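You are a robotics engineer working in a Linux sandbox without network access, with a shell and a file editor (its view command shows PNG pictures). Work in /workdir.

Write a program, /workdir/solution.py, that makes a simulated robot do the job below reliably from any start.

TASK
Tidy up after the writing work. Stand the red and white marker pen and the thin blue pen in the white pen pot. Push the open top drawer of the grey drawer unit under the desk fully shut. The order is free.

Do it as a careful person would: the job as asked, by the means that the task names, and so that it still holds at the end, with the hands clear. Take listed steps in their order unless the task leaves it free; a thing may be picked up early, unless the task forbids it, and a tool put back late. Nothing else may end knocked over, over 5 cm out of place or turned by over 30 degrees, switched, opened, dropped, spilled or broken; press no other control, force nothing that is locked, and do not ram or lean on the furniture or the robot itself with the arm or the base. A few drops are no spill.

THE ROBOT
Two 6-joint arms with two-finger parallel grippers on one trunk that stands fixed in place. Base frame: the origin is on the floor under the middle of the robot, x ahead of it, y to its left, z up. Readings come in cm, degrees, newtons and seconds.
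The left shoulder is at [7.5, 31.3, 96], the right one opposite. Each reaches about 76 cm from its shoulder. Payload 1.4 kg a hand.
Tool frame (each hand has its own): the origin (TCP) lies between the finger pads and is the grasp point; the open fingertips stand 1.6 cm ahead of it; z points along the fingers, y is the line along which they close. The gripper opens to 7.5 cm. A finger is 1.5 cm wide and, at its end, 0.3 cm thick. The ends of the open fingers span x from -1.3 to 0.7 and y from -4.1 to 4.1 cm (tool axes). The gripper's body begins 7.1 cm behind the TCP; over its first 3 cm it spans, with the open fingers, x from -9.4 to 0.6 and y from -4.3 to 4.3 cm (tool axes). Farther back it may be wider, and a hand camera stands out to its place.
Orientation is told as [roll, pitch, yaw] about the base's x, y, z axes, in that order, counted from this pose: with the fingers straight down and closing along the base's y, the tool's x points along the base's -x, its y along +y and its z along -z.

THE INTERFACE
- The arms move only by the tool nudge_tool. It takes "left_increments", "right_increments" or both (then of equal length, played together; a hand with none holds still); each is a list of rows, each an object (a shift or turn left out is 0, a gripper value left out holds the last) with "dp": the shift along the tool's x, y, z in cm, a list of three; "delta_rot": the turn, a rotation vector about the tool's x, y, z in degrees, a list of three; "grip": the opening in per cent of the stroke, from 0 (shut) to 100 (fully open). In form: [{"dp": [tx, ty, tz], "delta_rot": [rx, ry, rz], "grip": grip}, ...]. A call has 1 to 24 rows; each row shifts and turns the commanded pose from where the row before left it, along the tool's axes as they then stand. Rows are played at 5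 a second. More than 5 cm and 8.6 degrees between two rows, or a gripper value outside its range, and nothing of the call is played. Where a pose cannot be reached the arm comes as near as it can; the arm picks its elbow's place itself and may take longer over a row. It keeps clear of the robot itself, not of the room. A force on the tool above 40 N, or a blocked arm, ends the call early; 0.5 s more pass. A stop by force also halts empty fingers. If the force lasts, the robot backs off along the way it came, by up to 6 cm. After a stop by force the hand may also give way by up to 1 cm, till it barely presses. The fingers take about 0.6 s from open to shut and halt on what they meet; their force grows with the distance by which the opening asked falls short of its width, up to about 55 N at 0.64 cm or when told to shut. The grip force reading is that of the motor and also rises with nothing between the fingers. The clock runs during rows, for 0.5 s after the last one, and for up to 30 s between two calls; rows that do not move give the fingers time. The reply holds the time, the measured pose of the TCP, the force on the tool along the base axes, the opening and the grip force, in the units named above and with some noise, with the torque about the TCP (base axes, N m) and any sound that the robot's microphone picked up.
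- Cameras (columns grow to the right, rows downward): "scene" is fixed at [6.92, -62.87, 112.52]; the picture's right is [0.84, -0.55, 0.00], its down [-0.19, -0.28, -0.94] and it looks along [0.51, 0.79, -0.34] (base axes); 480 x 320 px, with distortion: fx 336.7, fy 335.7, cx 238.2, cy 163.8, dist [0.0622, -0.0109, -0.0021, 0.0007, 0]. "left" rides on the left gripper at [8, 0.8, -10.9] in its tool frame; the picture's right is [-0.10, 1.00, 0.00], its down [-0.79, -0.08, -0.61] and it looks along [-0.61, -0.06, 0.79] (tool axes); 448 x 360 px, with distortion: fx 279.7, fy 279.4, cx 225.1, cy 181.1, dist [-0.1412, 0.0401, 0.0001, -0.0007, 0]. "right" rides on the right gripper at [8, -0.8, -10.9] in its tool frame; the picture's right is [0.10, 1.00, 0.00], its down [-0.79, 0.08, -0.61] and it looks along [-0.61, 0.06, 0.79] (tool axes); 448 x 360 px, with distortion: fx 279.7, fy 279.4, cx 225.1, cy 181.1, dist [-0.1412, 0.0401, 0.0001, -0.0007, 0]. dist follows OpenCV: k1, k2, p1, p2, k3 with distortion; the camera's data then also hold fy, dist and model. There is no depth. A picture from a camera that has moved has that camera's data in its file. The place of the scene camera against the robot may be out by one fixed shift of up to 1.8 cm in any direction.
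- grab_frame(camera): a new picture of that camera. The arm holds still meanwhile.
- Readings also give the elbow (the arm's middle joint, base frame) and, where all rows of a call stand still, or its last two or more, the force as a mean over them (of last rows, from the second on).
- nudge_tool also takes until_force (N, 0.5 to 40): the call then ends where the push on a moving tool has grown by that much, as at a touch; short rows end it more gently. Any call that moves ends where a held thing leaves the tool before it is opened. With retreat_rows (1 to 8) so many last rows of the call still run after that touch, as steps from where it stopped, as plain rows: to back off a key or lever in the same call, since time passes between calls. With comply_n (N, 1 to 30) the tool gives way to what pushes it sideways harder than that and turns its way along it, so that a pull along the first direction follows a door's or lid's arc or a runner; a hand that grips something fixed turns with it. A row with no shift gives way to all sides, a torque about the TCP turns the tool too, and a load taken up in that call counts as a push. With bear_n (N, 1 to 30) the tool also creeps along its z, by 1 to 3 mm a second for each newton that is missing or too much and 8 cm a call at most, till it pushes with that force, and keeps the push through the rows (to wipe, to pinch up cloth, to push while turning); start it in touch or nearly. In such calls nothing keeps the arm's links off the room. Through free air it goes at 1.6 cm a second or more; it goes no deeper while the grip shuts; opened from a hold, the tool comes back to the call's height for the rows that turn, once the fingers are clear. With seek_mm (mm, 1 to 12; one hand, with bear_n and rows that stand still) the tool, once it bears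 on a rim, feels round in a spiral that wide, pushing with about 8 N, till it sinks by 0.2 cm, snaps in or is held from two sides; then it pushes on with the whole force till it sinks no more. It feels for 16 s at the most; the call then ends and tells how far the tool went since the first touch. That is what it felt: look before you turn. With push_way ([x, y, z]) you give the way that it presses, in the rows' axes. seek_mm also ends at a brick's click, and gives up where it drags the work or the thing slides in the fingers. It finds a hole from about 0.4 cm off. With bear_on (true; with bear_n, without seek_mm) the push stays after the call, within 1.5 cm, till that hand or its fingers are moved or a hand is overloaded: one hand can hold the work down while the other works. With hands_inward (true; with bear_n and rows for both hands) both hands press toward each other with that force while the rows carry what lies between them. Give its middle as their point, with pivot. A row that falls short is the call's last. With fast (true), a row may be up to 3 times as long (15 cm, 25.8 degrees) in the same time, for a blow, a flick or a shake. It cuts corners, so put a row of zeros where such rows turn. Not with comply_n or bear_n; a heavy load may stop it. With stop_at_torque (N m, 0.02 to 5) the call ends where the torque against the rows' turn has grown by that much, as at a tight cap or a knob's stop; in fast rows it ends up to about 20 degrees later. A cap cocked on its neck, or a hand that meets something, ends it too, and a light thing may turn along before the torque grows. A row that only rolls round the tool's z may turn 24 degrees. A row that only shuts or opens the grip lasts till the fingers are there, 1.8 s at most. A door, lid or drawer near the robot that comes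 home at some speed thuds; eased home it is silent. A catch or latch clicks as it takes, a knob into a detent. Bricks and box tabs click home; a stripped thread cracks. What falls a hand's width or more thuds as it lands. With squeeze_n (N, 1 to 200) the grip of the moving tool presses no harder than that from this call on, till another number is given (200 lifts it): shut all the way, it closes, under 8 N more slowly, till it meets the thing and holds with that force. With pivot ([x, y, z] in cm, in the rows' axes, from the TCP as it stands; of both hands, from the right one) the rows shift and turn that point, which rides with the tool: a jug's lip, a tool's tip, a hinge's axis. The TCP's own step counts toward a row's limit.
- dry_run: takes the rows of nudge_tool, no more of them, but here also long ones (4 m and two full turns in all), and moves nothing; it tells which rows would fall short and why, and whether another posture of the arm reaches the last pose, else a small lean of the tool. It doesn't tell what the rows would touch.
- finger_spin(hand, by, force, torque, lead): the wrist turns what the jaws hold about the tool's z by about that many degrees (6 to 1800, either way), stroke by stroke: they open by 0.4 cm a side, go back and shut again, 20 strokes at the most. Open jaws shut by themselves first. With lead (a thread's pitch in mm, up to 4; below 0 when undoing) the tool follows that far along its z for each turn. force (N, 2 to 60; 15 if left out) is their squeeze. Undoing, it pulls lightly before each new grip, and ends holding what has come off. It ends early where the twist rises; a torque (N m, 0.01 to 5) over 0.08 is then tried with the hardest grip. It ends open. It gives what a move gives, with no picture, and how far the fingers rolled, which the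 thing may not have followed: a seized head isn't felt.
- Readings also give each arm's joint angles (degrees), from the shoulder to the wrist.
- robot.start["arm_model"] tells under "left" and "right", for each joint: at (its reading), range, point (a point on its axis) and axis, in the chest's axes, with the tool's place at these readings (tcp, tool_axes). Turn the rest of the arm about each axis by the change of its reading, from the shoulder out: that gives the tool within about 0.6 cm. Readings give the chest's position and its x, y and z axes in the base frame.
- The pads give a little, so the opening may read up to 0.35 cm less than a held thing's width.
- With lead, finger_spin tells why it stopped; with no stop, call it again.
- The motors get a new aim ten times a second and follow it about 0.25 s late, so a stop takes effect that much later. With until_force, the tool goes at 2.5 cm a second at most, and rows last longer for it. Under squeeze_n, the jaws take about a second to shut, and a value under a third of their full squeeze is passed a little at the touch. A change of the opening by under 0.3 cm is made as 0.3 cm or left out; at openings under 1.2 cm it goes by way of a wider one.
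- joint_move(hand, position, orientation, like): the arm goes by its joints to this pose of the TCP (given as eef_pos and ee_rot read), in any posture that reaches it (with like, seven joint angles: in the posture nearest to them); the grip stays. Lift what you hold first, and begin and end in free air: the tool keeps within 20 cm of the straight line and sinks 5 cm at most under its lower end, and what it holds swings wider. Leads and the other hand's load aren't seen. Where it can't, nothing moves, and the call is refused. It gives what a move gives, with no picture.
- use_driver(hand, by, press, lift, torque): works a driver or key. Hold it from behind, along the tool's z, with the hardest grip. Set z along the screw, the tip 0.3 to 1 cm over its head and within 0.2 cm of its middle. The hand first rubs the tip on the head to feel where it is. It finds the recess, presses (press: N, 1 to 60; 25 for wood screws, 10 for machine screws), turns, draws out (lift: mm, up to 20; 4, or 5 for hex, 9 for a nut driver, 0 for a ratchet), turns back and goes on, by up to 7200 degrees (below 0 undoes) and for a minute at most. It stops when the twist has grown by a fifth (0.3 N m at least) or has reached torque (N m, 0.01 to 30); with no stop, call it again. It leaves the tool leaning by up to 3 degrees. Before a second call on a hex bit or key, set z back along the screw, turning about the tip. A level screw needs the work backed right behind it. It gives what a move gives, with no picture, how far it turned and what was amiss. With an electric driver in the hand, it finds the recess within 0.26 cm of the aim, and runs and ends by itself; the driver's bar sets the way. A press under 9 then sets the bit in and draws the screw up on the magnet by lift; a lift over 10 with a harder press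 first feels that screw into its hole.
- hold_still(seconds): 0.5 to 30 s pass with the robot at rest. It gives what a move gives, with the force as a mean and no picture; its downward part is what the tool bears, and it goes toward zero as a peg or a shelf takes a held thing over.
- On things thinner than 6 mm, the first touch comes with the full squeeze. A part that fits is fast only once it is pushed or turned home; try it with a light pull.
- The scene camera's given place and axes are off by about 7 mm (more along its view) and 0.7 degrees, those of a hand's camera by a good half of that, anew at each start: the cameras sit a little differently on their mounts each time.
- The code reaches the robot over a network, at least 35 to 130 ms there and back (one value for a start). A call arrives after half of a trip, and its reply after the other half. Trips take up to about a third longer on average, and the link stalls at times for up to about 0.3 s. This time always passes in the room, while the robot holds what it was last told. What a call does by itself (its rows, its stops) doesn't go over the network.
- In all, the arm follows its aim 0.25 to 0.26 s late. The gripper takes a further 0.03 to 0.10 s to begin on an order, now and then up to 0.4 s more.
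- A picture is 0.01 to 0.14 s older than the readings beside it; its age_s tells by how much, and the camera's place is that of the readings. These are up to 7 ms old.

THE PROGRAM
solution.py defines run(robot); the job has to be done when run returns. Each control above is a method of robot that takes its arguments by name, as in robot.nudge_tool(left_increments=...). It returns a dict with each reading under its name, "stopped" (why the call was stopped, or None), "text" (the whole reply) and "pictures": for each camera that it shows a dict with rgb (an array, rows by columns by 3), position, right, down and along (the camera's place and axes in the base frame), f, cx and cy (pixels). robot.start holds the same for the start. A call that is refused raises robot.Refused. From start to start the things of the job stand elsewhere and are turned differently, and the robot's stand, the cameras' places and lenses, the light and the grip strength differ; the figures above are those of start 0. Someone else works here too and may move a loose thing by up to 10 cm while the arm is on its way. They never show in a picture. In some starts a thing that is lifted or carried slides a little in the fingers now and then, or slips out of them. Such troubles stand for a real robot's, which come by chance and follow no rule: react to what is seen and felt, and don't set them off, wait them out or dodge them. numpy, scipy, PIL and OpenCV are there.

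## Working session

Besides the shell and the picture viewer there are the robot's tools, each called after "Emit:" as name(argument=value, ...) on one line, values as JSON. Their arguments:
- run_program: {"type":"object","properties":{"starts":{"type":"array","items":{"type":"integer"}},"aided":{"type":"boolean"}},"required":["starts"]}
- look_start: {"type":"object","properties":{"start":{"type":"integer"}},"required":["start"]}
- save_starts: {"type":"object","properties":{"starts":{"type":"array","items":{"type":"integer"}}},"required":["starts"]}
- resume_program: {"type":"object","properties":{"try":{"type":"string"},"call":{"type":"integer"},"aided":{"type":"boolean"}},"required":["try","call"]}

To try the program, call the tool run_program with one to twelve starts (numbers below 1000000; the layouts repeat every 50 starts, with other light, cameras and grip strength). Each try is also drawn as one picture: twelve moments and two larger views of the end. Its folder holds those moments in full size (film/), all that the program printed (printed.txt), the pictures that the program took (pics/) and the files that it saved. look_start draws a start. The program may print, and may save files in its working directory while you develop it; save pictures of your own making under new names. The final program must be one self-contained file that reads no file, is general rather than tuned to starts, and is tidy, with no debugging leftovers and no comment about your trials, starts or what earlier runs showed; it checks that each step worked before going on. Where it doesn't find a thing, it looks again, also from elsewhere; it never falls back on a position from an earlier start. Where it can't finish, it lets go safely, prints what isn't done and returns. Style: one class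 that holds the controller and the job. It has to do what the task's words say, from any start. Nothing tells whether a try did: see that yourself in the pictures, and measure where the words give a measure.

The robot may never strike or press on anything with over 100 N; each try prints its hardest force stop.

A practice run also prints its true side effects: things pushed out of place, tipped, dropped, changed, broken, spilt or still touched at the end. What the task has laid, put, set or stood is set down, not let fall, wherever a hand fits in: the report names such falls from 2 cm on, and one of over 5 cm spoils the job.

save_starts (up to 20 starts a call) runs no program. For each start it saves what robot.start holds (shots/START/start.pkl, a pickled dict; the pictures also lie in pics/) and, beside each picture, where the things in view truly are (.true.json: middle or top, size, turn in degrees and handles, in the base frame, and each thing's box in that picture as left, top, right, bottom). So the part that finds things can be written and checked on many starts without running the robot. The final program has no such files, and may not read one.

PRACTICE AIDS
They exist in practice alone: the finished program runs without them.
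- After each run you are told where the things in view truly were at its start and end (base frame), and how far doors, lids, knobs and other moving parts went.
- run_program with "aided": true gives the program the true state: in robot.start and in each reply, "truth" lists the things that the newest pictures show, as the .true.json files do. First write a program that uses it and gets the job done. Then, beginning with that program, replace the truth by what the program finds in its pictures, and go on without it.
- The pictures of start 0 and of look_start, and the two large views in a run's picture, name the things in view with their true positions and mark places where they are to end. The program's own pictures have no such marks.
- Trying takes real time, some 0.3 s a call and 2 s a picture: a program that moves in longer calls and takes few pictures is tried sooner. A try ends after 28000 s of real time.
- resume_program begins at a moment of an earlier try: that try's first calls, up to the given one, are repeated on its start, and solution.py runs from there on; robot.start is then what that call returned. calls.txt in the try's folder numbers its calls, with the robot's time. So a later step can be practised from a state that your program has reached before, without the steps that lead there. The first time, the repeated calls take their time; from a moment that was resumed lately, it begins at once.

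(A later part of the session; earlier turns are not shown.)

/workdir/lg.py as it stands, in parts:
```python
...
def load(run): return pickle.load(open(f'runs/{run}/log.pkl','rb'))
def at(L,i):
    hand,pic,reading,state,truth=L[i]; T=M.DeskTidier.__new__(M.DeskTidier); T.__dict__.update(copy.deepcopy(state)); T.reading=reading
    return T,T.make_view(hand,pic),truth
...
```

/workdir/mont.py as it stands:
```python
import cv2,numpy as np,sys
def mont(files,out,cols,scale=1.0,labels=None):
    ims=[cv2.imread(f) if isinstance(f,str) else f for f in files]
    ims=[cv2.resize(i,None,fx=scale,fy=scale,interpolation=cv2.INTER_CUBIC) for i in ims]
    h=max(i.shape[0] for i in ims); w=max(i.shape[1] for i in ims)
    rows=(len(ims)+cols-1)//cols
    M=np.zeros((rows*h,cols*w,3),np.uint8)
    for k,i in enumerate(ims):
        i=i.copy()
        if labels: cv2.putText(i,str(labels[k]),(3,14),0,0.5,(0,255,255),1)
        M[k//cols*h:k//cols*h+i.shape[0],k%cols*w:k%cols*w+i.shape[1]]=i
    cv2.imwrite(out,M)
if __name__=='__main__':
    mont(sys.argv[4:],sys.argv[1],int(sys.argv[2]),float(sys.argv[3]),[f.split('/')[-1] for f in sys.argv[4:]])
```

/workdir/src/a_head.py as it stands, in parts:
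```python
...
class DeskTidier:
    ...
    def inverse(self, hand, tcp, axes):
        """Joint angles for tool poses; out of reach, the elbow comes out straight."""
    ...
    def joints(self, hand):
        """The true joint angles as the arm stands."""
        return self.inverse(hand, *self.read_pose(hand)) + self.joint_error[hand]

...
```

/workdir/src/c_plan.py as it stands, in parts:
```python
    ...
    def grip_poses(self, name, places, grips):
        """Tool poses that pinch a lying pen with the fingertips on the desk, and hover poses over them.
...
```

```bash
cd /workdir && cat src/d_job.py src/z_dev.py
```

```text
    # ------------------------------------------------------------------ moving

    def send(self, hand, rows, **options):
        """Play rows on one arm. Returns why they were cut short, or None."""
        for first in range(0, len(rows), 24):
            self.reading = self.robot.nudge_tool(**{f"{hand}_increments": rows[first:first + 24]}, **options)
            reason = self.reading["stopped"] or ("a pose was out of reach" if "short" in self.reading["text"] else None)
            if reason:
                self.command[hand], self.aim[hand], self.trim[hand] = self.read_pose(hand), self.joints(hand), np.zeros(6)
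                return reason
        return None

    def follow(self, hand, waypoints, pace=1.0, grip=None, **options):
        """Move through true joint angles. Returns why the move was cut short, or None."""
        corners = np.vstack([self.inverse(hand, *self.command[hand]),
                             np.atleast_2d(waypoints) - self.joint_error[hand] + self.trim[hand]])
        corners[1:] = np.clip(corners[1:], JOINT_LOW - 3, JOINT_HIGH + 3)
        shares = np.linspace(0, 1, 40, endpoint=False)[:, None]
        joints = np.vstack([start + shares * (end - start) for start, end in zip(corners, corners[1:])] + [corners[-1]])

        def steps(tcp, axes):
            return (np.einsum("nji,nj->ni", axes[:-1], np.diff(tcp, axis=0)),
                    Rotation.from_matrix(np.swapaxes(axes[:-1], 1, 2) @ axes[1:]).as_rotvec(degrees=True))

        shifts, turns = steps(*self.forward(hand, joints))
        effort = np.max([np.linalg.norm(shifts, axis=1) / 4, np.linalg.norm(turns, axis=1) / 7,
                         np.abs(np.diff(joints, axis=0)).max(1) / 5], 0) / pace + 1e-6
        effort = np.concatenate([[0], np.cumsum(effort)])
        marks = np.linspace(0, effort[-1], int(effort[-1]) + 2)
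        tcp, axes = self.forward(hand, np.column_stack([np.interp(marks, effort, column) for column in joints.T]))
        tcp[0], axes[0] = self.command[hand]
        rows = [{"dp": shift.tolist(), "delta_rot": turn.tolist()} for shift, turn in zip(*steps(tcp, axes))]
        if grip is not None:
            rows[0]["grip"] = 100 * grip / STROKE
        self.command[hand], self.aim[hand] = (tcp[-1], axes[-1]), np.atleast_2d(waypoints)[-1]
        return self.send(hand, rows, **options)

    def move(self, hand, waypoints, pace=1.0, grip=None):
        """Move through true joint angles; a stop or a lost pen ends the present step."""
        reason = self.follow(hand, waypoints, pace, grip)
        if self.held and self.gap(self.held.hand) < PENS[self.held.name].radius:
            name, self.held = self.held.name, None
            raise RuntimeError(f"the {name} has left the fingers")
        if reason:
            raise RuntimeError(f"the {hand} arm was stopped: {reason}")

    def glide(self, hand, tcp, axes=None, pace=0.4):
        """Move the tool along a straight line."""
        start, start_axes = self.forward(hand, self.aim[hand])
        shares = np.linspace(0, 1, 7)[1:, None]
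        turn = Rotation.from_matrix(start_axes.T @ (start_axes if axes is None else axes)).as_rotvec(degrees=True)
        self.move(hand, self.inverse(hand, start + shares * (tcp - start), start_axes @ self.turn(shares * turn)), pace)

    def travel(self, hand, goal, grip=None):
        """Go to a posture by a clear way."""
        if np.abs(goal - self.joints(hand)).max() < 0.5 and (grip is None or abs(grip - self.gap(hand)) < 0.3):
            return
        waypoints = self.plan_path(hand, goal)
        if waypoints is None:
            raise RuntimeError(f"the {hand} arm finds no clear way")
        self.trim[hand] = np.zeros(6)
        self.move(hand, waypoints, 0.7 if self.held and self.held.hand == hand else 1.0, grip)

    def settle(self, hand):
        """Make up for the distance by which the soft joints have stopped short of their aim."""
        for _ in range(3):
            if np.linalg.norm(self.forward(hand, self.aim[hand])[0] - self.pose(hand)[0]) < 0.3:
                return
            self.trim[hand] = np.clip(self.trim[hand] + 0.9 * (self.aim[hand] - self.joints(hand)), -4, 4)
            self.move(hand, self.aim[hand], 0.3)

    def touch_down(self, hand, tcp, depth):
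        """Lower the tool to a place and on, by depth at most, until it stalls. Returns how far above it ends."""
        self.glide(hand, tcp, pace=0.2)
        for lower in np.arange(0.6, depth + 0.01, 0.6):
            before = self.pose(hand)[0][2]
            self.glide(hand, tcp - lower * UP, pace=0.15)
            if before - self.pose(hand)[0][2] < 0.2:
                break
        return self.pose(hand)[0][2] - tcp[2]

    def rise(self, hand, height):
        """Lift the tool straight up, as far as the arm reaches."""
        tcp, axes = self.forward(hand, self.aim[hand])
        heights = tcp + np.linspace(0, height, 7)[:, None] * UP
        reached = np.cumprod(self.joint_margin(hand, self.inverse(hand, heights, axes))[1:] > -2).sum()
        if reached:
            self.glide(hand, heights[reached])

    def set_fingers(self, hand, *gaps, **options):
        self.send(hand, [{"grip": 100 * min(gap / STROKE, 1)} for gap in gaps], **options)

    def rest(self, hand):
        self.travel(hand, REST * MIRROR[hand] + self.joint_error[hand])

    def watch(self, hand, targets, steepness, busy=(), across=None):
        """Bring a hand's camera to where it sees the targets, if it can."""
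        busy = list(busy) or [self.joints(OTHER[hand])]
        for posture in self.plan_view(hand, np.array(targets), steepness, busy, across):
            if self.plan_path(hand, posture) is not None:
                self.travel(hand, posture, grip=0)
                return
        self.rest(hand)

    # ------------------------------------------------------------------ looking about

    def survey(self):
        """Look the desk over with both hands, calibrate the arms and find the things."""
        views = []
        for scatter in (0, 4):
            for hand in reversed(HANDS):
                for posture in (DRAWER_VIEW, *DESK_VIEWS):
                    posture = posture + self.random.uniform(-scatter, scatter, 6) * (1, 0.3, 0.3, 0.3, 2, 3)
                    self.move(hand, posture * MIRROR[hand] + self.joint_error[hand], grip=0)
                    views.append(self.look(hand))
                self.move(hand, REST * MIRROR[hand] + self.joint_error[hand])
            meeting = self.calibrate(views)
            pot, drawer = self.find_pot(views, 1.0), None
            if pot:
                self.pot, self.desk = pot.place, pot.place[2]
            drawer = self.find_drawer(views[::len(DESK_VIEWS) + 1])
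            if meeting > 200 and pot and drawer:
                break
        self.aim = {hand: self.joints(hand) for hand in HANDS}
        self.edge, self.drawer = self.find_edge(views), drawer and drawer.place
        self.find_pens(views, 0.4)

    def find_pens(self, views, height_spread=0.0):
        """Search the views for the pens whose places are not known."""
        for name in self.missing():
            found = self.find_lying(views, name, height_spread)
            if found:
                self.lying[name] = found.place

    def missing(self):
        return [name for name in PENS if name not in self.pen_axes() and not (self.held and self.held.name == name)]

    def free_hands(self):
        return [hand for hand in HANDS if not (self.held and self.held.hand == hand)]

    def inspect_pot(self, hands):
        """Look into the pot from above and note which pens stand in it."""
        views = []
        for hand in hands:
            self.watch(hand, [self.pot + 2 * UP, self.pot + (POT_HEIGHT + 4) * UP], 48)
            views.append(self.look(hand))
        self.track_pot(views)
        if self.pot is None:
            return
        for name in PENS:
            if name not in self.lying and not (self.held and self.held.name == name):
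                found = self.find_standing(views, name)
                self.standing.pop(name, None)
                if found:
                    self.standing[name] = tuple(rows[0] for rows in self.standing_axes(name, found.place[None]))

    def search(self):
        """Look from pose after pose for whatever has gone from its place."""
        views = []
        for hand in self.free_hands():
            self.rest(hand)
        for hand in self.free_hands():
            for posture in DESK_VIEWS[::-1]:
                posture = posture * MIRROR[hand] + self.joint_error[hand]
                if self.plan_path(hand, posture) is None or self.arm_distance(
                        OTHER[hand], self.pose(hand)[0], self.joints(OTHER[hand])) < 0:
                    continue
                self.travel(hand, posture)
                views.append(self.look(hand))
                if len(views) % 2 == 0 or len(views) == len(DESK_VIEWS):
                    if self.pot is None:
                        found = self.find_pot(views)
                        self.pot = found and found.place
                    self.find_pens(views)
                    if self.pot is not None and not self.missing():
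                        self.rest(hand)
                        return
            self.rest(hand)
        if self.pot is not None:
            self.inspect_pot(self.free_hands())

    # ------------------------------------------------------------------ the job

    def shut_drawer(self):
        """Push the drawer's face with shut fingers until it goes no farther."""
        plan = self.plan_push()
        if plan is None:
            raise RuntimeError("the drawer is out of reach")
        hand, postures = plan
        stations = self.forward(hand, postures)[0][:, 0]
        self.travel(hand, postures[0], grip=0)
        self.settle(hand)
        reached, stalls = self.pose(hand)[0][0], 0
        for _ in range(8):
            ahead = postures[stations > min(reached + 1, stations[-2])]
            self.follow(hand, ahead, 0.25, until_force=PUSH + 5 * stalls)
            stalls = stalls + 1 if self.pose(hand)[0][0] < reached + 0.4 else 0
            reached = max(reached, self.pose(hand)[0][0])
            if stalls == 2:
                break
        tcp, axes = self.pose(hand)
        self.drawer[0] = (tcp + axes @ FINGERTIP)[0]
        self.drawer_shut = stalls == 2 and self.edge < self.drawer[0] and reached < stations[-1] - 1
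        self.move(hand, postures[stations < reached - 2][::-1][:5], 0.6)
        self.rest(hand)

    def pick_up(self, name):
        """Hover over a lying pen, look again, and take it."""
        plan = self.plan_grip(name)
        if plan is None:
            raise RuntimeError(f"the {name} is out of reach")
        (hand, grip), pen = plan, PENS[name]
        planned, pot = self.lying[name], self.pot
        tcp, axes, hover = (rows[0] for rows in self.grip_poses(name, planned, grip[None]))
        busy = list(self.inverse(hand, np.array([hover, tcp]), axes))
        self.watch(OTHER[hand], [pot, pot + POT_HEIGHT * UP], 45, busy)
        self.travel(hand, busy[0], grip=2 * pen.radius + OPENING + abs(grip[4]) / 30)

        views = [self.look(hand), self.look(OTHER[hand])]
        self.track_pot(views)
        self.track_lying(views, name)
        if self.pot is None or name not in self.lying:
            return
        place = self.lying[name]
        if (max(np.linalg.norm(place[:2] - planned[:2]), np.linalg.norm(self.pot - pot)) > 2.5
                or np.cos(np.radians(place[3] - planned[3])) < 0.97):
            return
        tcp, axes, _ = (rows[0] for rows in self.grip_poses(name, place, grip[None]))
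        self.glide(hand, tcp + 4 * UP, axes)
        self.glide(hand, tcp + 2.5 * UP)
        self.settle(hand)
        self.failed[hand, name].append(grip)
        if self.touch_down(hand, tcp, 2.4) > 1.6:
            raise RuntimeError(f"the fingers met something over the {name}")
        self.set_fingers(hand, 2 * pen.radius + 1.0, 2 * pen.radius + 1.0)
        self.set_fingers(hand, 0, 0, squeeze_n=SQUEEZE)
        del self.lying[name]
        if not 2 * pen.radius - 0.5 < self.gap(hand) < 2 * pen.radius + 0.7:
            self.set_fingers(hand, 2 * pen.radius + OPENING, 2 * pen.radius + OPENING)
            raise RuntimeError(f"the fingers missed the {name}")
        self.held = self.hold_of(hand, name, *grip[:3])
        self.rise(hand, 7)
        self.failed[hand, name].pop()

    def let_go(self):
        """Open the fingers a little and draw them up from the pen."""
        hand, width = self.held.hand, 2 * PENS[self.held.name].radius
        self.held = None
        self.set_fingers(hand, *(width + np.array([0.4, 0.9, 1.5, 1.5, 1.5])))
        self.rise(hand, HOVER)

    def lay_down(self, relay):
        """Lay the held pen on the desk."""
        hand, name = self.held.hand, self.held.name
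        tcp, axes, hover = (rows[0] for rows in self.grip_poses(name, relay.place, relay.grip[None]))
        busy = list(self.inverse(hand, np.array([hover, tcp]), axes))
        self.watch(OTHER[hand], [relay.place[:3], self.pot + POT_HEIGHT / 2 * UP], 50, busy)
        self.travel(hand, self.inverse(hand, tcp + 4 * UP, axes))
        self.settle(hand)
        self.touch_down(hand, tcp, 2.4)
        self.let_go()
        self.lying[name] = relay.place
        self.relays[name] += 1

    def stand_in_pot(self, plan):
        """Bring the held pen over the pot, correct by what the other hand sees, lower it to the floor and let go."""
        held = self.held
        hand, other = held.hand, OTHER[held.hand]
        for _ in range(5):
            self.watch(other, [self.pot, self.pot + (POT_HEIGHT + 3) * UP, plan.tcp[0]], 35, plan.joints, plan.axes[:, 1])
            self.travel(hand, plan.joints[0])
            self.settle(hand)
            view = self.look(other)
            self.track_pot([view])
            self.measure_held(view)
            if self.pot is None:
                return
            plan = self.plan_insertion(held, self.plan_entries(held.name), self.joints(hand))
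            if not np.isfinite(plan.cost):
                return
            tcp, axes = self.pose(hand)
            if np.linalg.norm(plan.tcp[0] - tcp) < 2 and np.trace(plan.axes.T @ axes) > 2.9:
                break
        else:
            raise RuntimeError(f"the {held.name} does not come to rest over the pot")
        self.glide(hand, plan.tcp[0], plan.axes)
        self.glide(hand, plan.tcp[0] - 1.2 * UP)
        self.settle(hand)
        self.glide(hand, plan.tcp[1], pace=0.2)
        above = self.pose(hand)[0][2] - plan.tcp[1][2]
        if above < 1.8:
            above = self.touch_down(hand, plan.tcp[2], 0.6 if plan.short else 1.8) + plan.short
            pot = self.pot
            self.track_pot([self.look(other)])
            if above < 2.6 and self.pot is not None and np.linalg.norm(self.pot - pot) < 2:
                self.let_go()
                self.rest(hand)
                self.released.add(held.name)
                self.inspect_pot(HANDS)
                return
        self.glide(hand, plan.tcp[0])
        raise RuntimeError(f"the {held.name} did not go down into the pot")

    def deliver(self):
        """Stand the held pen in the pot, or lay it down for a better grip."""
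        plan = self.plan_insertion(self.held, self.plan_entries(self.held.name))
        if plan.cost > RELAY_COST * (1 + self.relays[self.held.name]):
            relay = self.plan_relay()
            if relay.possible and (relay.cost + 1 < plan.cost or not np.isfinite(plan.cost)):
                self.lay_down(relay)
                return
        if not np.isfinite(plan.cost):
            raise RuntimeError(f"the {self.held.name} cannot be brought to the pot")
        self.stand_in_pot(plan)

    def back_off(self):
        """Lift whatever hand is low over the desk."""
        for hand in HANDS:
            tcp = self.pose(hand)[0]
            if self.desk - 2 < tcp[2] < self.desk + HOVER + (4 if self.held else 0):
                self.rise(hand, 8)

    def next_step(self):
        """Do whatever is next. Returns True once everything is done and has been seen to be."""
        if not self.drawer_shut and self.drawer is not None and self.tries["drawer"] < 3:
            self.tries["drawer"] += 1
            self.shut_drawer()
        elif self.pot is None:
            self.search()
        elif self.held:
            self.deliver()
        elif self.missing() and self.tries["search"] < 2:
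            self.tries["search"] += 1
            self.search()
        elif self.lying:
            self.pick_up(min(self.lying, key=lambda name: (self.tries[name] // 3, list(PENS).index(name))))
        else:
            self.inspect_pot(HANDS)
            return len(self.standing) == len(PENS) or self.tries["search"] >= 2
        return False

    def run(self):
        self.survey()
        for _ in range(30):
            try:
                if self.next_step():
                    break
            except RuntimeError as setback:
                print(f"Setback: {setback}.")
                self.back_off()
        for hand in HANDS:
            self.rest(hand)
        undone = [f"the {name} is not in the pot" for name in PENS if name not in self.standing]
        undone += [] if self.drawer_shut else ["the drawer is not shut"]
        print("Not done: " + "; ".join(undone) + "." if undone else "Done: both pens stand in the pot, the drawer is shut.")


def run(robot):
    DeskTidier(robot).run()


# ---- development tracing
import pickle as _pk, traceback as _tb, copy as _cp
np.set_printoptions(precision=1, suppress=True, linewidth=220)
_LOG = []
_NAMES = {"marker": "marker pen", "blue pen": "pen"}
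def _short(v):
    if isinstance(v, SimpleNamespace):
        if hasattr(v, "rgb"): return f"<{v.hand}>"
        return "{" + " ".join(f"{k}={_short(x)}" for k, x in v.__dict__.items() if k not in ("axes", "joints")) + "}"
    if isinstance(v, (list, tuple)): return "(" + ",".join(_short(x) for x in v) + ")" if len(v) < 6 else f"[{len(v)}]"
    if isinstance(v, np.ndarray): return str(v).replace("\n", "") if v.size < 10 else f"arr{v.shape}"
    if isinstance(v, float): return f"{v:.2f}"
    return str(v)
def _wrap(name, after=None, before=False):
    f = getattr(DeskTidier, name)
    def g(self, *a, **k):
        if before: print(f"[{self.reading['clock']:.0f}] >> {name} {_short([x for x in a if isinstance(x, str)])}")
        r = f(self, *a, **k)
        if after: print(f"   {name}: {after(self, r, *a, **k)}")
        return r
    setattr(DeskTidier, name, g)
def _state(T):
    return _cp.deepcopy({k: v for k, v in T.__dict__.items() if k not in ("robot", "reading", "truth")})
def _look(self, hand):
    r = self.robot.grab_frame(camera=hand)
    self.truth = {**getattr(self, "truth", {}), **{t["name"]: t for t in r.get("truth", [])}} if isinstance(r.get("truth", []), list) else {t["name"]: t for t in r["truth"]["things"]}
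    _LOG.append((hand, r["pictures"][hand], {k: v for k, v in self.reading.items() if k != "pictures"}, _state(self), dict(self.truth)))
    if self.edge is not None: print(f"   look #{len(_LOG) - 1} {hand}")
    return self.make_view(hand, r["pictures"][hand])
DeskTidier.look = _look
def _tr(T, n):
    t = getattr(T, "truth", {}).get(n)
    return "" if not t else f" TRUE {t['centre']} {t.get('yaw')}"
def _h(T, hand):
    return f"tcp {T.pose(hand)[0]} off {T.pose(hand)[0] - T.forward(hand, T.aim[hand])[0]} F {T.reading[hand + '_contact_force']} gap {T.gap(hand)} gf {T.reading[hand + '_gripper_force']}"
for _n in ("shut_drawer", "pick_up", "lay_down", "stand_in_pot", "search", "inspect_pot", "let_go"): _wrap(_n, before=True)
_wrap("survey", lambda T, r: f"pot {T.pot}{_tr(T, 'pen pot')} edge {T.edge} drawer {T.drawer} " + " ".join(f"{n} {p}{_tr(T, _NAMES[n])}" for n, p in T.lying.items()))
_wrap("calibrate", lambda T, r, v: f"{r} {T.joint_error['left']} {T.joint_error['right']}")
_wrap("plan_grip", lambda T, r, n: _short(r))
_wrap("plan_relay", lambda T, r: _short(r))
_wrap("track_pot", lambda T, r, v: f"{T.pot}{_tr(T, 'pen pot')}")
_wrap("track_lying", lambda T, r, v, n: f"{T.lying.get(n)}{_tr(T, _NAMES[n])}")
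_wrap("find_standing", lambda T, r, v, n: f"{n} {_short(r)}{_tr(T, _NAMES[n])}")
def _mh(T, r, v):
    tcp, axes = T.pose(T.held.hand); n = T.hold_of(T.held.hand, T.held.name, *T.held.grip)
    return f"{r} dtip {T.held.tip - n.tip} swing {np.degrees(np.arcsin(np.cross(n.way, T.held.way)[1])):.0f} middle {tcp + axes @ (T.held.tip - PENS[T.held.name].half * T.held.way)} up {-(axes @ T.held.way) * 57}{_tr(T, _NAMES[T.held.name])}"
_wrap("measure_held", _mh)
_bp = DeskTidier.best_place
def _bp2(self, judge, start, spread, trust=0.0):
    r = _bp(self, judge, start, spread, trust)
    if "measure_held" in judge.__qualname__: print("      ", _short(r))
    return r
DeskTidier.best_place = _bp2
_wrap("touch_down", lambda T, r, h, *a: f"{r:.2f} {_h(T, h)}")
_wrap("set_fingers", lambda T, r, h, *a, **k: _h(T, h))
_send = DeskTidier.send
def _send2(self, hand, rows, **o):
    r = _send(self, hand, rows, **o)
    if r or "until_force" in o: print(f"   send {hand} {len(rows)} rows {o} -> {r} {_h(self, hand)}")
    return r
DeskTidier.send = _send2
_run = run
def run(robot):
    try: _run(robot)
    except Exception: print(_tb.format_exc()[-1200:])
    finally: _pk.dump(_LOG, open("log.pkl", "wb"))
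```

```bash
cd /workdir && ls runs && cat lg.py zo.py ed.py && cut -c1-260 runs/007_start29/printed.txt | head -90
```

```text
003_start5
004_start13
004_start5
005_start0
005_start1
005_start11
005_start16
005_start2
005_start29
005_start32
005_start34
006_start1
007_start0
007_start10
007_start16
007_start29
007_start32
007_start4
import sys,pickle,types,numpy as np,cv2,copy
from util import load_start
from mont import mont
np.set_printoptions(precision=2,suppress=True,linewidth=200)
src=''.join(open(f'src/{n}.py').read() for n in ('a_head','b_see','c_plan','d_job')); M=types.ModuleType('m'); exec(compile(src,'all','exec'),M.__dict__)
def load(run): return pickle.load(open(f'runs/{run}/log.pkl','rb'))
def at(L,i):
    hand,pic,reading,state,truth=L[i]; T=M.DeskTidier.__new__(M.DeskTidier); T.__dict__.update(copy.deepcopy(state)); T.reading=reading
    return T,T.make_view(hand,pic),truth
def over(T,v,extra=()):
    im=v.rgb[...,::-1].copy(); hid=~np.isinf(v.free); e=cv2.Canny(hid.astype(np.uint8)*255,50,100)>0; im[e]=(0,140,255)
    def pl(X,c):
        p,d=T.project(v,np.array(X))
        if d.min()>1: cv2.polylines(im,[np.int32(p+.5)],False,c,1)
    if T.pot is not None:
        r=T.level(np.arange(0,361,15.))*4+T.pot; pl(r,(0,255,0)); pl(r+[0,0,9.8],(0,255,0))
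    for n,(m,d) in T.pen_axes().items(): pl([m-M.PENS[n].half*d,m+M.PENS[n].half*d],(0,255,0))
    if T.held:
        p,R=T.pose(T.held.hand); pl([p+R@T.held.tip,p+R@(T.held.tip-2*M.PENS[T.held.name].half*T.held.way)],(0,255,255))
    for X in extra: pl(X,(255,0,255))
    return im
if __name__=='__main__':
    L=load(sys.argv[1]); idx=list(map(int,sys.argv[2:])); mont([over(*at(L,i)[:2]) for i in idx],'v/l.png',min(3,len(idx)),0.75,idx)
from lg import *
def crop(T,v,c,size=11,out=330,gamma=1.0):
    p,d=T.project(v,np.array(c)); r=size/d*v.focal; s=out/(2*r)
    A=np.array([[s,0,out/2-s*p[0]],[0,s,out/2-s*p[1]]])
    return lambda im: cv2.warpAffine(im,A,(out,out),flags=cv2.INTER_LINEAR)
def maps(v):
    c=v.colours; return np.uint8(255*np.clip(np.stack([c[...,6]+.2*c[...,2],.2*c[...,2],c[...,5]+.2*c[...,2]],-1),0,1))
if __name__=='__main__':
    L=load(sys.argv[1]); A=[];B=[]; idx=list(map(int,sys.argv[2:]))
    for i in idx:
        T,v,tr=at(L,i); c=T.pot+[0,0,8]
        if T.held: p,R=T.pose(T.held.hand); c=p+R@(T.held.tip-5*T.held.way)
        f=crop(T,v,c,9); A.append(f(np.uint8(255*(v.rgb[...,::-1]/255.)**.7))); B.append(f(maps(v)))
    mont(A+B,'v/z.png',len(idx),1,idx*2)
class Src:
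    def __init__(s): s.t={n:open(f'/workdir/src/{n}.py').read() for n in ('a_head','b_see','c_plan','d_job','z_dev')}
    def rep(s,old,new):
        hits=[n for n in s.t if old in s.t[n]]; assert len(hits)==1 and s.t[hits[0]].count(old)==1,(old,hits); s.t[hits[0]]=s.t[hits[0]].replace(old,new)
    def cut(s,start,end,new):
        hits=[n for n in s.t if start in s.t[n]]; assert len(hits)==1 and s.t[hits[0]].count(start)==1,(start,hits); t=s.t[hits[0]]; i=t.index(start); j=t.index(end,i+1) if end else len(t); s.t[hits[0]]=t[:i]+new+t[j:]
    def save(s):
        for n,t in s.t.items(): open(f'/workdir/src/{n}.py','w').write(t)
   calibrate: 817 [-1.6  0.3 -0.7  1.2  1.5 -1.1] [-1.5  0.7  0.7  3.2 -0.1 -0.3]
   survey: pot [44.9  7.3 75.8] TRUE [45.5, 8.2, 80.9] 40.0 edge 38.39999999999995 drawer [25.5 -6.6 56.5] marker [ 57.1   2.6  75.6 273.8] TRUE [57.4, 3.6, 76.9] -86.0 blue pen [ 49.3 -18.1  75.9  46.4] TRUE [50.6, -17.1, 76.5] 48.0
[43] >> shut_drawer ()
Setback: the drawer is out of reach.
[43] >> shut_drawer ()
Setback: the drawer is out of reach.
[43] >> shut_drawer ()
Setback: the drawer is out of reach.
[43] >> pick_up (marker)
   plan_grip: (left,[-1.  1. 30.  0.  0.])
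   look #12 left
   look #13 right
   track_pot: [44.4  7.  75.8] TRUE [45.5, 8.2, 80.9] 40.0
   track_lying: [ 56.5   2.3  75.8 273.7] TRUE [57.4, 3.6, 76.9] -86.0
   touch_down: 0.06 tcp [56.2  7.2 77.7] off [-0.  -0.   0.7] F [-6.2, 0.8, 4.0] gap 4.62 gf 0.0
   set_fingers: tcp [56.3  7.1 77.8] off [ 0.1 -0.1  0.7] F [-0.1, -0.7, 3.9] gap 2.82 gf 0.1
   set_fingers: tcp [56.3  7.  77.7] off [ 0.1 -0.1  0.6] F [0.9, -0.4, 3.2] gap 1.6 gf 25.4
[71] >> stand_in_pot ()
   look #14 right
   track_pot: [44.5  7.2 75.8] TRUE [45.5, 8.2, 80.9] 40.0
       {place=[-0.1  0.   1.6] fit=0.72 worst=0.72 seen=0.67}
       {place=[-0.1  0.   1.9] fit=0.72 worst=0.72 seen=0.67}
   measure_held: True dtip [ 0.1  0.  -0.4] swing 2 middle [44.3  7.1 94.9] up [-0.1 -1.6 57. ] TRUE [45.0, 7.9, 94.8] -116.0
   touch_down: 0.12 tcp [44.8  8.1 87.9] off [ 0.2 -0.1  1.3] F [-1.0, 0.6, 3.6] gap 1.6 gf 25.5
   look #15 right
   track_pot: [44.7  7.3 75.8] TRUE [45.5, 8.1, 80.9] 40.0
[100] >> let_go ()
   set_fingers: tcp [44.9  8.1 87.7] off [ 0.2 -0.1  1.1] F [-0.9, -0.5, 2.1] gap 3.3 gf 0.1
[109] >> inspect_pot ()
   look #16 left
   look #17 right
   track_pot: [44.4  7.2 75.8] TRUE [45.5, 8.1, 80.9] 40.0
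   find_standing: marker {place=[-0.1 -0.3 -0.1 -0.5 -1. ] fit=0.60 worst=0.61 seen=1.00} TRUE [45.4, 7.4, 83.1] -103.0
[112] >> pick_up (blue pen)
   plan_grip: (right,[1. 1. 0. 3. 0.])
   look #18 right
   look #19 left
   track_pot: [44.7  6.9 75.8] TRUE [45.5, 8.1, 80.9] 40.0
   track_lying: [ 49.3 -18.3  75.8  45.6] TRUE [50.6, -17.1, 76.5] 48.0
   touch_down: -0.30 tcp [ 52.3 -15.3  77.1] off [0.1 0.  0.9] F [0.3, -0.7, 4.6] gap 3.81 gf 0.1
   set_fingers: tcp [ 52.4 -15.3  77.1] off [0.3 0.1 0.9] F [6.2, 2.4, 3.4] gap 2.01 gf 0.0
   set_fingers: tcp [ 52.2 -15.3  77.1] off [0.1 0.1 0.9] F [-0.3, 0.0, 2.0] gap 0.82 gf 34.0
[131] >> stand_in_pot ()
   look #20 left
   track_pot: [45.   7.1 75.8] TRUE [45.5, 8.1, 80.9] 40.0
       {place=[-0.7  0.1  1.9] fit=0.71 worst=0.71 seen=1.00}
       {place=[-0.8  0.1  1.8] fit=0.71 worst=0.71 seen=1.00}
   measure_held: True dtip [-0.7  0.  -0.4] swing 2 middle [44.7  8.5 96. ] up [-0.3  1.7 57. ] TRUE [45.4, 9.4, 95.6] 97.0
   touch_down: 2.37 tcp [45.3  8.2 90.4] off [0.3 0.3 3. ] F [-5.5, -3.0, 8.2] gap 0.82 gf 34.3
   look #21 left
   track_pot: [44.6  7.1 75.8] TRUE [45.5, 8.1, 80.9] 40.0
Setback: the blue pen did not go down into the pot.
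[155] >> stand_in_pot ()
   look #22 left
   track_pot: [44.7  7.  75.8] TRUE [45.5, 8.1, 80.9] 40.0
       {place=[ 0.   0.  -0.1] fit=0.70 worst=0.70 seen=1.00}
       {place=[ 0.   0.1 -0.3] fit=0.71 worst=0.71 seen=1.00}
   measure_held: True dtip [-0.7  0.  -0.5] swing 2 middle [44.6  8.8 95.1] up [ 0.2 -0.1 57. ] TRUE [45.3, 9.8, 94.6] -40.0
   touch_down: 2.35 tcp [45.2  8.3 90.4] off [0.5 0.4 2.9] F [-3.1, -3.3, 6.5] gap 0.82 gf 34.9
   look #23 left
   track_pot: [44.7  7.1 75.8] TRUE [45.5, 8.1, 80.9] 40.0
Setback: the blue pen did not go down into the pot.
[169] >> stand_in_pot ()
   look #24 left
   track_pot: [45.   7.1 75.8] TRUE [45.5, 8.1, 80.9] 40.0
       {place=[ 0.  -0.  -0.2] fit=0.71 worst=0.71 seen=1.00}
       {place=[ 0. -0.  0.] fit=0.71 worst=0.71 seen=1.00}
   measure_held: True dtip [-0.7  0.  -0.4] swing 2 middle [44.5  8.8 95.1] up [ 0.3 -0.  57. ] TRUE [45.2, 9.8, 94.6] -8.0
   touch_down: 2.33 tcp [45.6  8.2 90.4] off [0.6 0.4 2.9] F [-0.6, 0.0, 6.7] gap 0.82 gf 34.8
   look #25 left
   track_pot: [44.6  7.1 75.8] TRUE [45.5, 8.1, 80.9] 40.0
Setback: the blue pen did not go down into the pot.
[183] >> stand_in_pot ()
   look #26 left
   track_pot: [45.1  7.1 75.8] TRUE [45.5, 8.1, 80.9] 40.0
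       {place=[-0.1 -0.   0.6] fit=0.71 worst=0.71 seen=1.00}
       {place=[-0.  -0.   0.7] fit=0.71 worst=0.71 seen=1.00}
   measure_held: True dtip [-0.7  0.  -0.5] swing 2 middle [44.6  8.9 95.1] up [ 0.2  0.7 57. ] TRUE [45.4, 9.8, 94.7] 26.0
   touch_down: 2.40 tcp [45.5  8.2 90.4] off [0.4 0.3 3. ] F [-5.2, -3.3, 8.5] gap 0.82 gf 35.0
   look #27 left
   track_pot: [44.7  7.1 75.8] TRUE [45.6, 8.2, 80.9] 40.0
Setback: the blue pen did not go down into the pot.
[196] >> stand_in_pot ()
   look #28 left
   track_pot: [45.1  7.1 75.8] TRUE [45.6, 8.2, 80.9] 40.0
       {place=[ 0.  -0.1  0.2] fit=0.70 worst=0.70 seen=1.00}
       {place=[ 0.  -0.1  0.4] fit=0.70 worst=0.70 seen=1.00}
   measure_held: True dtip [-0.7  0.  -0.5] swing 2 middle [44.7  9.  95. ] up [ 0.5  0.4 57. ] TRUE [45.3, 9.9, 94.6] 11.0
   touch_down: 2.37 tcp [45.6  8.  90.4] off [0.5 0.2 3. ] F [-4.4, -1.5, 8.2] gap 0.82 gf 34.8
   look #29 left
```

```bash
cd /workdir && cut -c1-260 runs/007_start16/printed.txt | head -120
```

```text
   calibrate: 1259 [-0.5  0.6 -0.1  1.1 -1.4 -4. ] [-0.5  0.5 -0.1  3.4 -1.9  0.5]
   survey: pot [69.4  3.8 75.7] TRUE [70.7, 5.3, 80.9] 16.0 edge 48.19999999999992 drawer [34.8 -1.6 57.5] blue pen [62.  -7.2 76.2 19. ] TRUE [63.3, -6.0, 76.5] 20.0
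[44] >> shut_drawer ()
   send right 76 rows {'until_force': 15} -> stopped in row 16 (right hand): the force on the tool changed by as much as was asked; the commanded pose now lies on the row's line, as far along as the tool got tcp [ 60.7 -18.   52.7] off [0. 0. 0.] F [1.8, 0.5, 
   send right 15 rows {'until_force': 15} -> stopped in row 4 (right hand): the force on the tool changed by as much as was asked; the commanded pose now lies on the row's line, as far along as the tool got tcp [ 60.7 -18.   52.4] off [0. 0. 0.] F [1.7, 0.0, -
   send right 15 rows {'until_force': 20} -> stopped in row 5 (right hand): the force on the tool changed by as much as was asked; the commanded pose now lies on the row's line, as far along as the tool got tcp [ 60.8 -18.   52.4] off [0. 0. 0.] F [0.7, 0.6, -
[90] >> search ()
   look #12 left
   look #13 left
   look #14 left
   look #15 left
[108] >> pick_up (marker)
   plan_grip: (left,[ -1.   1. -10. -15. -12.])
   look #16 left
   look #17 right
   track_pot: [69.7  3.9 75.7] TRUE [70.7, 5.3, 80.9] 16.0
   track_lying: [ 59.5  29.8  75.7 145.8] TRUE [60.1, 31.2, 76.9] 148.0
   touch_down: 0.61 tcp [64.7 27.  78.3] off [ 1.8 -0.3  2.4] F [-5.8, 1.3, 1.1] gap 5.03 gf 0.0
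   set_fingers: tcp [64.7 27.  78.3] off [ 1.9 -0.3  2.4] F [-2.4, 0.3, -0.2] gap 2.81 gf 0.1
   set_fingers: tcp [65.1 27.  78.9] off [ 2.2 -0.3  3. ] F [-3.7, -0.1, 1.2] gap 0.0 gf 12.5
   set_fingers: tcp [64.9 27.  78.5] off [ 2.1 -0.3  2.7] F [1.7, 0.1, 0.6] gap 4.62 gf 0.1
Setback: the fingers missed the marker.
[135] >> search ()
   look #18 left
   look #19 left
   look #20 left
   look #21 left
   look #22 left
[163] >> pick_up (marker)
   plan_grip: (left,[  1.   1.  20.   0. -24.])
   look #23 left
   look #24 right
   track_pot: [69.7  3.9 75.7] TRUE [70.7, 5.3, 80.9] 16.0
   track_lying: [ 60.5  31.6  75.7 142.1] TRUE [61.3, 32.9, 76.8] 143.0
   touch_down: -0.28 tcp [56.9 34.6 77.3] off [0.1 0.1 0.9] F [-3.9, -1.3, 3.8] gap 5.4 gf 0.2
   set_fingers: tcp [56.8 34.4 77.3] off [-0.1 -0.1  0.9] F [-4.0, -1.4, 3.6] gap 2.81 gf 0.0
   set_fingers: tcp [57.2 34.5 77.3] off [0.3 0.  0.9] F [-4.4, -1.0, 3.4] gap 1.92 gf 22.4
[186] >> stand_in_pot ()
   look #25 right
   track_pot: [70.1  3.8 75.7] TRUE [70.7, 5.3, 80.9] 16.0
       {place=[-0.3 -0.  -1. ] fit=0.69 worst=0.69 seen=0.44}
       {place=[-0.3 -0.1 -0.8] fit=0.69 worst=0.69 seen=0.44}
   measure_held: True dtip [-0.4  0.   0.1] swing -1 middle [69.8  3.7 95. ] up [-0.9  0.5 57. ] TRUE [70.4, 5.3, 94.7] 126.0
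   touch_down: 0.51 tcp [69.8  4.3 87.8] off [ 0.4 -0.1  1.7] F [-1.5, 0.9, 2.8] gap 1.92 gf 22.5
   look #26 right
   track_pot: [70.1  3.6 75.7] TRUE [70.7, 5.3, 80.9] 16.0
[210] >> let_go ()
   set_fingers: tcp [69.5  4.4 87.1] off [ 0.2 -0.   1. ] F [-5.4, 1.5, 1.6] gap 3.29 gf 0.1
[218] >> inspect_pot ()
   look #27 left
   look #28 right
   track_pot: [69.8  3.7 75.7] TRUE [70.7, 5.3, 80.9] 16.0
   find_standing: marker {place=[ 0.9  0.1  0.9 -0.3  1. ] fit=0.70 worst=0.70 seen=1.00} TRUE [71.5, 5.0, 83.1] -37.0
[222] >> pick_up (blue pen)
   plan_grip: (right,[-1. -1. 25.  0.  0.])
   look #29 right
   look #30 left
   track_pot: [69.7  3.7 75.7] TRUE [70.7, 5.3, 80.9] 16.0
   track_lying: [62.6 -7.3 75.7 17.7] TRUE [63.3, -6.0, 76.5] 20.0
   touch_down: 0.02 tcp [58.  -8.7 77.5] off [0.1 0.1 0.6] F [0.4, 0.9, 4.3] gap 3.81 gf 0.1
   set_fingers: tcp [58.2 -8.6 77.5] off [0.3 0.1 0.6] F [4.9, 2.8, 4.4] gap 2.04 gf 1.6
   set_fingers: tcp [58.3 -8.6 77.5] off [0.3 0.2 0.6] F [-3.2, -1.8, 2.8] gap 1.11 gf 22.6
   plan_relay: {cost=1.27 place=[ 54.2 -12.   75.7  90. ] grip=[-1. -1. 25.  0.  0.] possible=True}
[240] >> lay_down ()
   touch_down: 0.07 tcp [ 54.7 -17.   77.5] off [ 0.5 -0.   1.9] F [-2.5, 0.3, 3.8] gap 1.07 gf 21.3
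[255] >> let_go ()
   set_fingers: tcp [ 55.1 -16.9  77.6] off [0.9 0.1 1.9] F [-0.2, -1.2, 2.5] gap 2.52 gf 0.0
[259] >> pick_up (blue pen)
   plan_grip: (right,[-1.  1. 10.  0.  0.])
   look #31 right
   look #32 left
   track_pot: [69.6  3.7 75.7] TRUE [70.7, 5.3, 80.9] 16.0
   track_lying: None TRUE [55.7, -11.4, 76.5] 90.0
[269] >> inspect_pot ()
   look #33 left
   look #34 right
   track_pot: [69.5  4.1 75.7] TRUE [70.7, 5.3, 80.9] 16.0
   find_standing: marker {place=[ 1.   0.1  0.8 -0.2  1. ] fit=0.68 worst=0.68 seen=1.00} TRUE [71.5, 5.0, 83.1] -37.0
   find_standing: blue pen None TRUE [55.7, -11.4, 76.5] 90.0
Not done: the blue pen is not in the pot.
```

```bash
cd /workdir && python3 lg.py 007_start16 16 17 18 29 31 32 && cut -c1-240 runs/007_start10/printed.txt | head -70
```

```text
   calibrate: 1062 [-0.3  1.  -1.5 -1.8  0.2 -1.9] [-0.5  0.9 -0.9 -1.1 -0.2 -0.5]
   survey: pot [56.3 -1.  75.6] TRUE [55.6, -0.5, 80.9] -3.0 edge 44.99999999999993 drawer [31.8 -6.8 57.3] marker [57.8  9.1 75.7  1.8] TRUE [57.3, 9.6, 76.9] 4.0
[42] >> shut_drawer ()
   send right 74 rows {'until_force': 15} -> stopped in row 16 (right hand): the force on the tool changed by as much as was asked; the commanded pose now lies on the row's line, as far along as the tool got tcp [ 57.7 -18.5  52.9] off [0. 
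   send right 14 rows {'until_force': 15} -> stopped in row 4 (right hand): the force on the tool changed by as much as was asked; the commanded pose now lies on the row's line, as far along as the tool got tcp [ 57.8 -18.5  52.8] off [0. 0
   send right 14 rows {'until_force': 20} -> stopped in row 4 (right hand): the force on the tool changed by as much as was asked; the commanded pose now lies on the row's line, as far along as the tool got tcp [ 57.8 -18.6  52.5] off [0. 0
[87] >> search ()
   look #12 left
   look #13 left
   look #14 left
   look #15 left
   look #16 left
   look #17 right
   look #18 right
   look #19 right
   look #20 right
   look #21 right
[130] >> inspect_pot ()
   look #22 left
   look #23 right
   track_pot: [56.3 -1.1 75.6] TRUE [55.6, -0.5, 80.9] -3.0
   find_standing: blue pen None TRUE [53.8, -23.6, 76.5] -123.0
[137] >> search ()
   look #24 left
   look #25 left
   look #26 left
   look #27 left
   look #28 left
   look #29 right
   look #30 right
   look #31 right
   look #32 right
   look #33 right
[185] >> inspect_pot ()
   look #34 left
   look #35 right
   track_pot: [56.3 -0.9 75.6] TRUE [55.6, -0.5, 80.9] -3.0
   find_standing: blue pen None TRUE [53.8, -23.6, 76.5] -123.0
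[191] >> pick_up (marker)
   plan_grip: (right,[-1. -1. 40. -5.  0.])
   look #36 right
   look #37 left
   track_pot: [56.6 -1.2 75.6] TRUE [55.6, -0.5, 80.9] -3.0
   track_lying: [58.1  9.2 75.6  2.3] TRUE [57.3, 9.6, 76.9] 4.0
   touch_down: 0.16 tcp [52.8  9.1 77.6] off [0.2 0.1 2. ] F [-3.2, -3.5, 3.6] gap 4.62 gf 0.0
   set_fingers: tcp [53.   9.4 77.5] off [0.3 0.4 1.9] F [1.9, 3.7, 3.8] gap 2.81 gf 0.1
   set_fingers: tcp [53.1  9.6 77.5] off [0.5 0.5 1.8] F [-4.2, -3.8, 1.6] gap 1.58 gf 23.8
[214] >> stand_in_pot ()
   look #38 left
   track_pot: [56.4 -1.4 75.6] TRUE [55.6, -0.5, 80.9] -3.0
       {place=[-0.6  0.   1. ] fit=0.67 worst=0.67 seen=0.67}
       {place=[-0.6  0.4 -1.5] fit=0.67 worst=0.67 seen=0.67}
   measure_held: True dtip [ 0.6  0.  -0.2] swing 1 middle [57.  -1.  97.2] up [-2.9 -1.5 56.9] TRUE [56.1, -0.2, 97.1] 14.0
   look #39 left
   track_pot: [56.5 -1.3 75.6] TRUE [55.6, -0.5, 80.9] -3.0
       {place=[-0.  -0.   0.3] fit=0.68 worst=0.68 seen=0.67}
       {place=[ 0.   0.6 -3.6] fit=0.67 worst=0.67 seen=0.67}
   measure_held: True dtip [ 0.6  0.  -0.2] swing 1 middle [56.5 -1.3 94.4] up [ 0.  0. 57.] TRUE [55.6, -0.6, 94.2] -64.0
   touch_down: 0.48 tcp [56.1 -0.9 88.1] off [0.1 0.1 2.3] F [1.2, 2.7, 2.8] gap 1.58 gf 23.2
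   look #40 left
   track_pot: [56.9 -1.5 75.6] TRUE [55.6, -0.5, 80.9] -3.0
[253] >> let_go ()
   set_fingers: tcp [56.  -0.9 87.8] off [0.1 0.1 2. ] F [0.4, 0.3, 2.1] gap 3.38 gf 0.1
[263] >> inspect_pot ()
   look #41 left
   look #42 right
   track_pot: [56.5 -1.  75.6] TRUE [55.6, -0.5, 80.9] -3.0
   find_standing: marker {place=[ 0.7  0.2  0.9  0.1 -1. ] fit=0.54 worst=0.56 seen=1.00} TRUE [56.4, -0.4, 83.1] -38.0
   find_standing: blue pen None TRUE [53.8, -23.6, 76.5] -123.0
[269] >> inspect_pot ()
```

View /workdir/v/l.png

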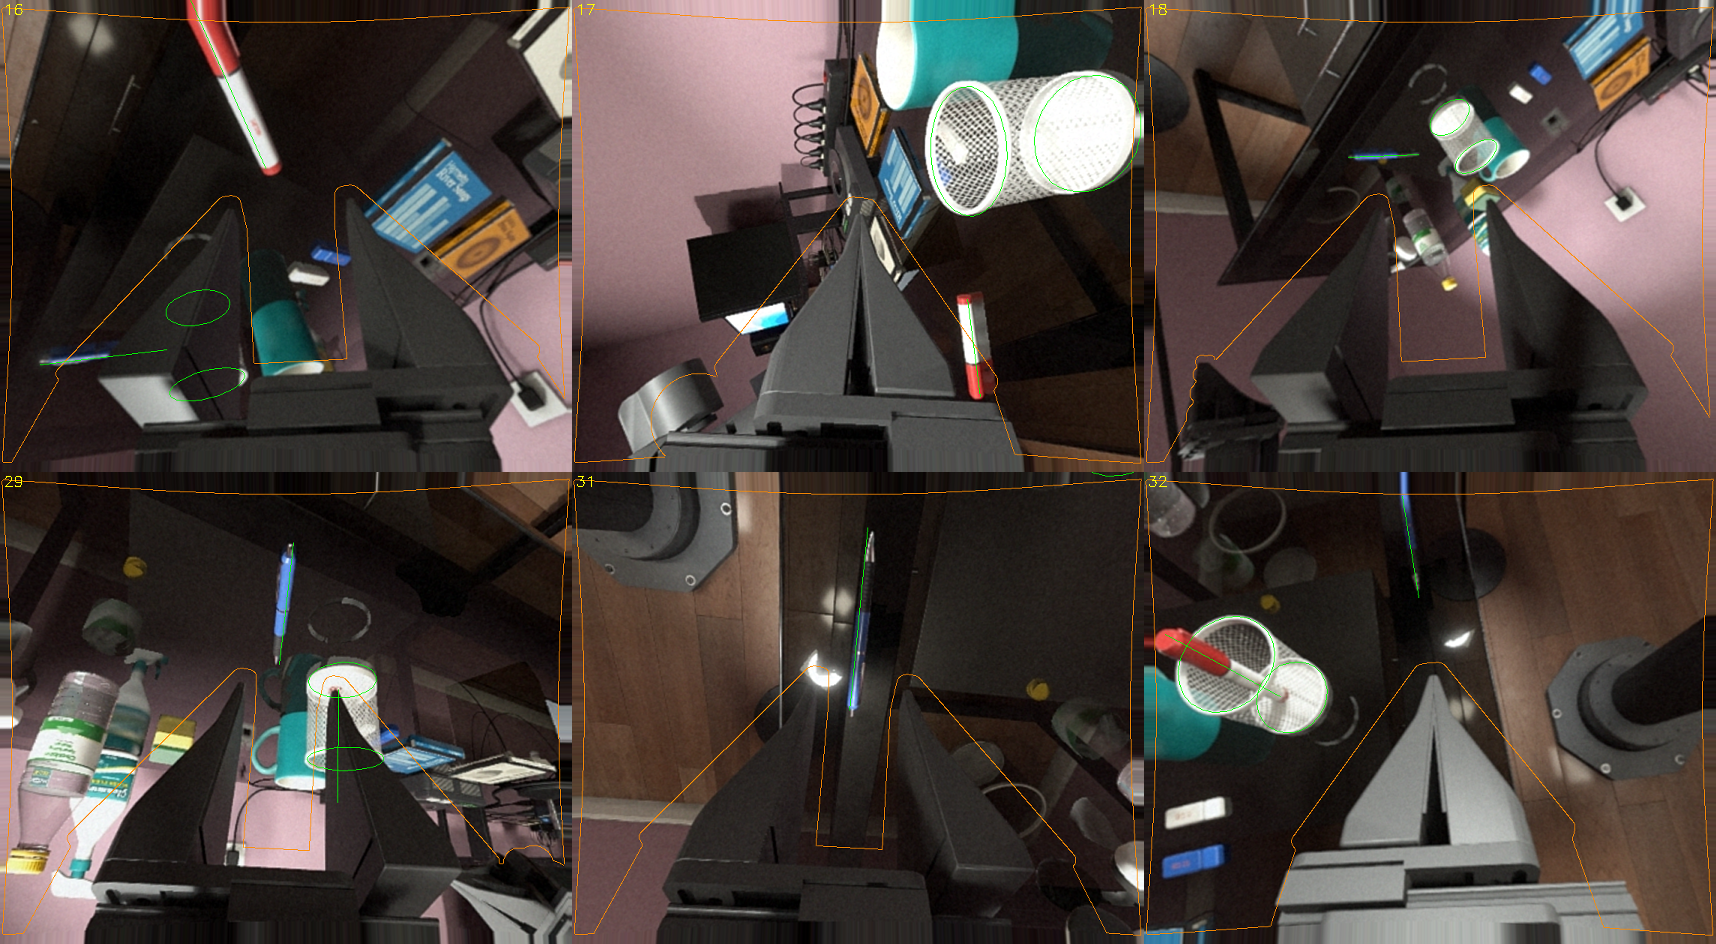

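```bash
cd /workdir && head -c 1500 runs/007_start16/calls.txt; echo; sed -n 40,56p runs/007_start16/calls.txt | cut -c1-300; python3 - <<'E'
from lg import *
L=load('007_start16'); T,v,tr=at(L,16)
print(T.joints('left'),T.aim['left'],T.joint_error['left'])
grip=np.array([-1,1,-10,-15,-12.]); pl=np.array([59.5,29.8,75.7,145.8])
tcp,axes,hover=(r[0] for r in T.grip_poses('marker',pl,grip[None]))
for dz in (4,2.5,0,-0.6,-1.2,-1.8): print(dz,T.inverse('left',tcp+[0,0,dz],axes)-T.joint_error['left'])
print(tcp)
E
```

```text
1 2.0 s nudge_tool
2 2.0 s grab_frame
3 4.3 s nudge_tool
4 4.4 s grab_frame
5 7.1 s nudge_tool
6 7.2 s grab_frame
7 11.8 s nudge_tool
8 11.9 s grab_frame
9 15.4 s nudge_tool
10 15.5 s grab_frame
11 18.4 s nudge_tool
12 18.4 s grab_frame
13 21.0 s nudge_tool
14 24.5 s nudge_tool
15 24.6 s grab_frame
16 26.9 s nudge_tool
17 27.0 s grab_frame
18 29.7 s nudge_tool
19 29.8 s grab_frame
20 34.5 s nudge_tool
21 34.6 s grab_frame
22 38.0 s nudge_tool
23 38.1 s grab_frame
24 41.0 s nudge_tool
25 41.1 s grab_frame
26 43.6 s nudge_tool
27 55.7 s nudge_tool
28 57.3 s nudge_tool
29 58.0 s nudge_tool
30 64.4 s nudge_tool
31 70.2 s nudge_tool
32 74.0 s nudge_tool
33 75.7 s nudge_tool
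34 77.6 s nudge_tool
35 82.0 s nudge_tool
36 87.6 s nudge_tool
37 89.6 s nudge_tool
38 92.0 s nudge_tool
39 92.1 s grab_frame
40 95.0 s nudge_tool
41 95.1 s grab_frame
42 98.5 s nudge_tool
43 98.6 s grab_frame
44 103.3 s nudge_tool
45 103.4 s grab_frame
46 107.5 s nudge_tool
47 112.8 s nudge_tool
48 115.7 s nudge_tool
49 115.8 s grab_frame
50 115.9 s grab_frame
51 120.1 s nudge_tool
52 121.5 s nudge_tool
53 122.4 s nudge_tool
54 123.2 s nudge_tool
55 124.0 s nudge_tool
56 126.0 s nudge_tool
57 127.1 s nudge_tool
58 128.1 s nudge_tool
59 129.1 s nudge_tool
60 130.3 s nudge_tool
61 132.4 s nudge_tool
62 133.8 s nudge_tool
63 135.0 s nudge_tool
64 138.8 s nudge_tool
65 143.0 s nudge_tool
66 145.4 s nudge_tool
67 145.4 s grab_frame
68 148.3 s nudge_tool
69 148.4 s grab_frame
70 151.9 s nudge_tool
71 151.9 s grab_fr
40 95.0 s nudge_tool
41 95.1 s grab_frame
42 98.5 s nudge_tool
43 98.6 s grab_frame
44 103.3 s nudge_tool
45 103.4 s grab_frame
46 107.5 s nudge_tool
47 112.8 s nudge_tool
48 115.7 s nudge_tool
49 115.8 s grab_frame
50 115.9 s grab_frame
51 120.1 s nudge_tool
52 121.5 s nudge_tool
53 122.4 s nudge_tool
54 123.2 s nudge_tool
55 124.0 s nudge_tool
56 126.0 s nudge_tool
[-5.2  54.13 44.54 62.69  4.29 43.43] [-5.2  55.03 44.97 62.53  4.24 43.83] [-0.48  0.59 -0.09  1.07 -1.43 -3.99]
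4 [-6.65 79.08 13.85 68.24  6.5  45.15]
2.5 [-6.65 76.2  23.1  61.87  6.5  45.15]
0 [-6.65 75.8  29.59 55.78  6.5  45.15]
-0.6 [-6.65 76.02 30.51 54.64  6.5  45.15]
-1.2 [-6.65 76.31 31.28 53.57  6.5  45.15]
-1.8 [-6.65 76.67 31.91 52.58  6.5  45.15]
[62.83 27.3  77.66]
```

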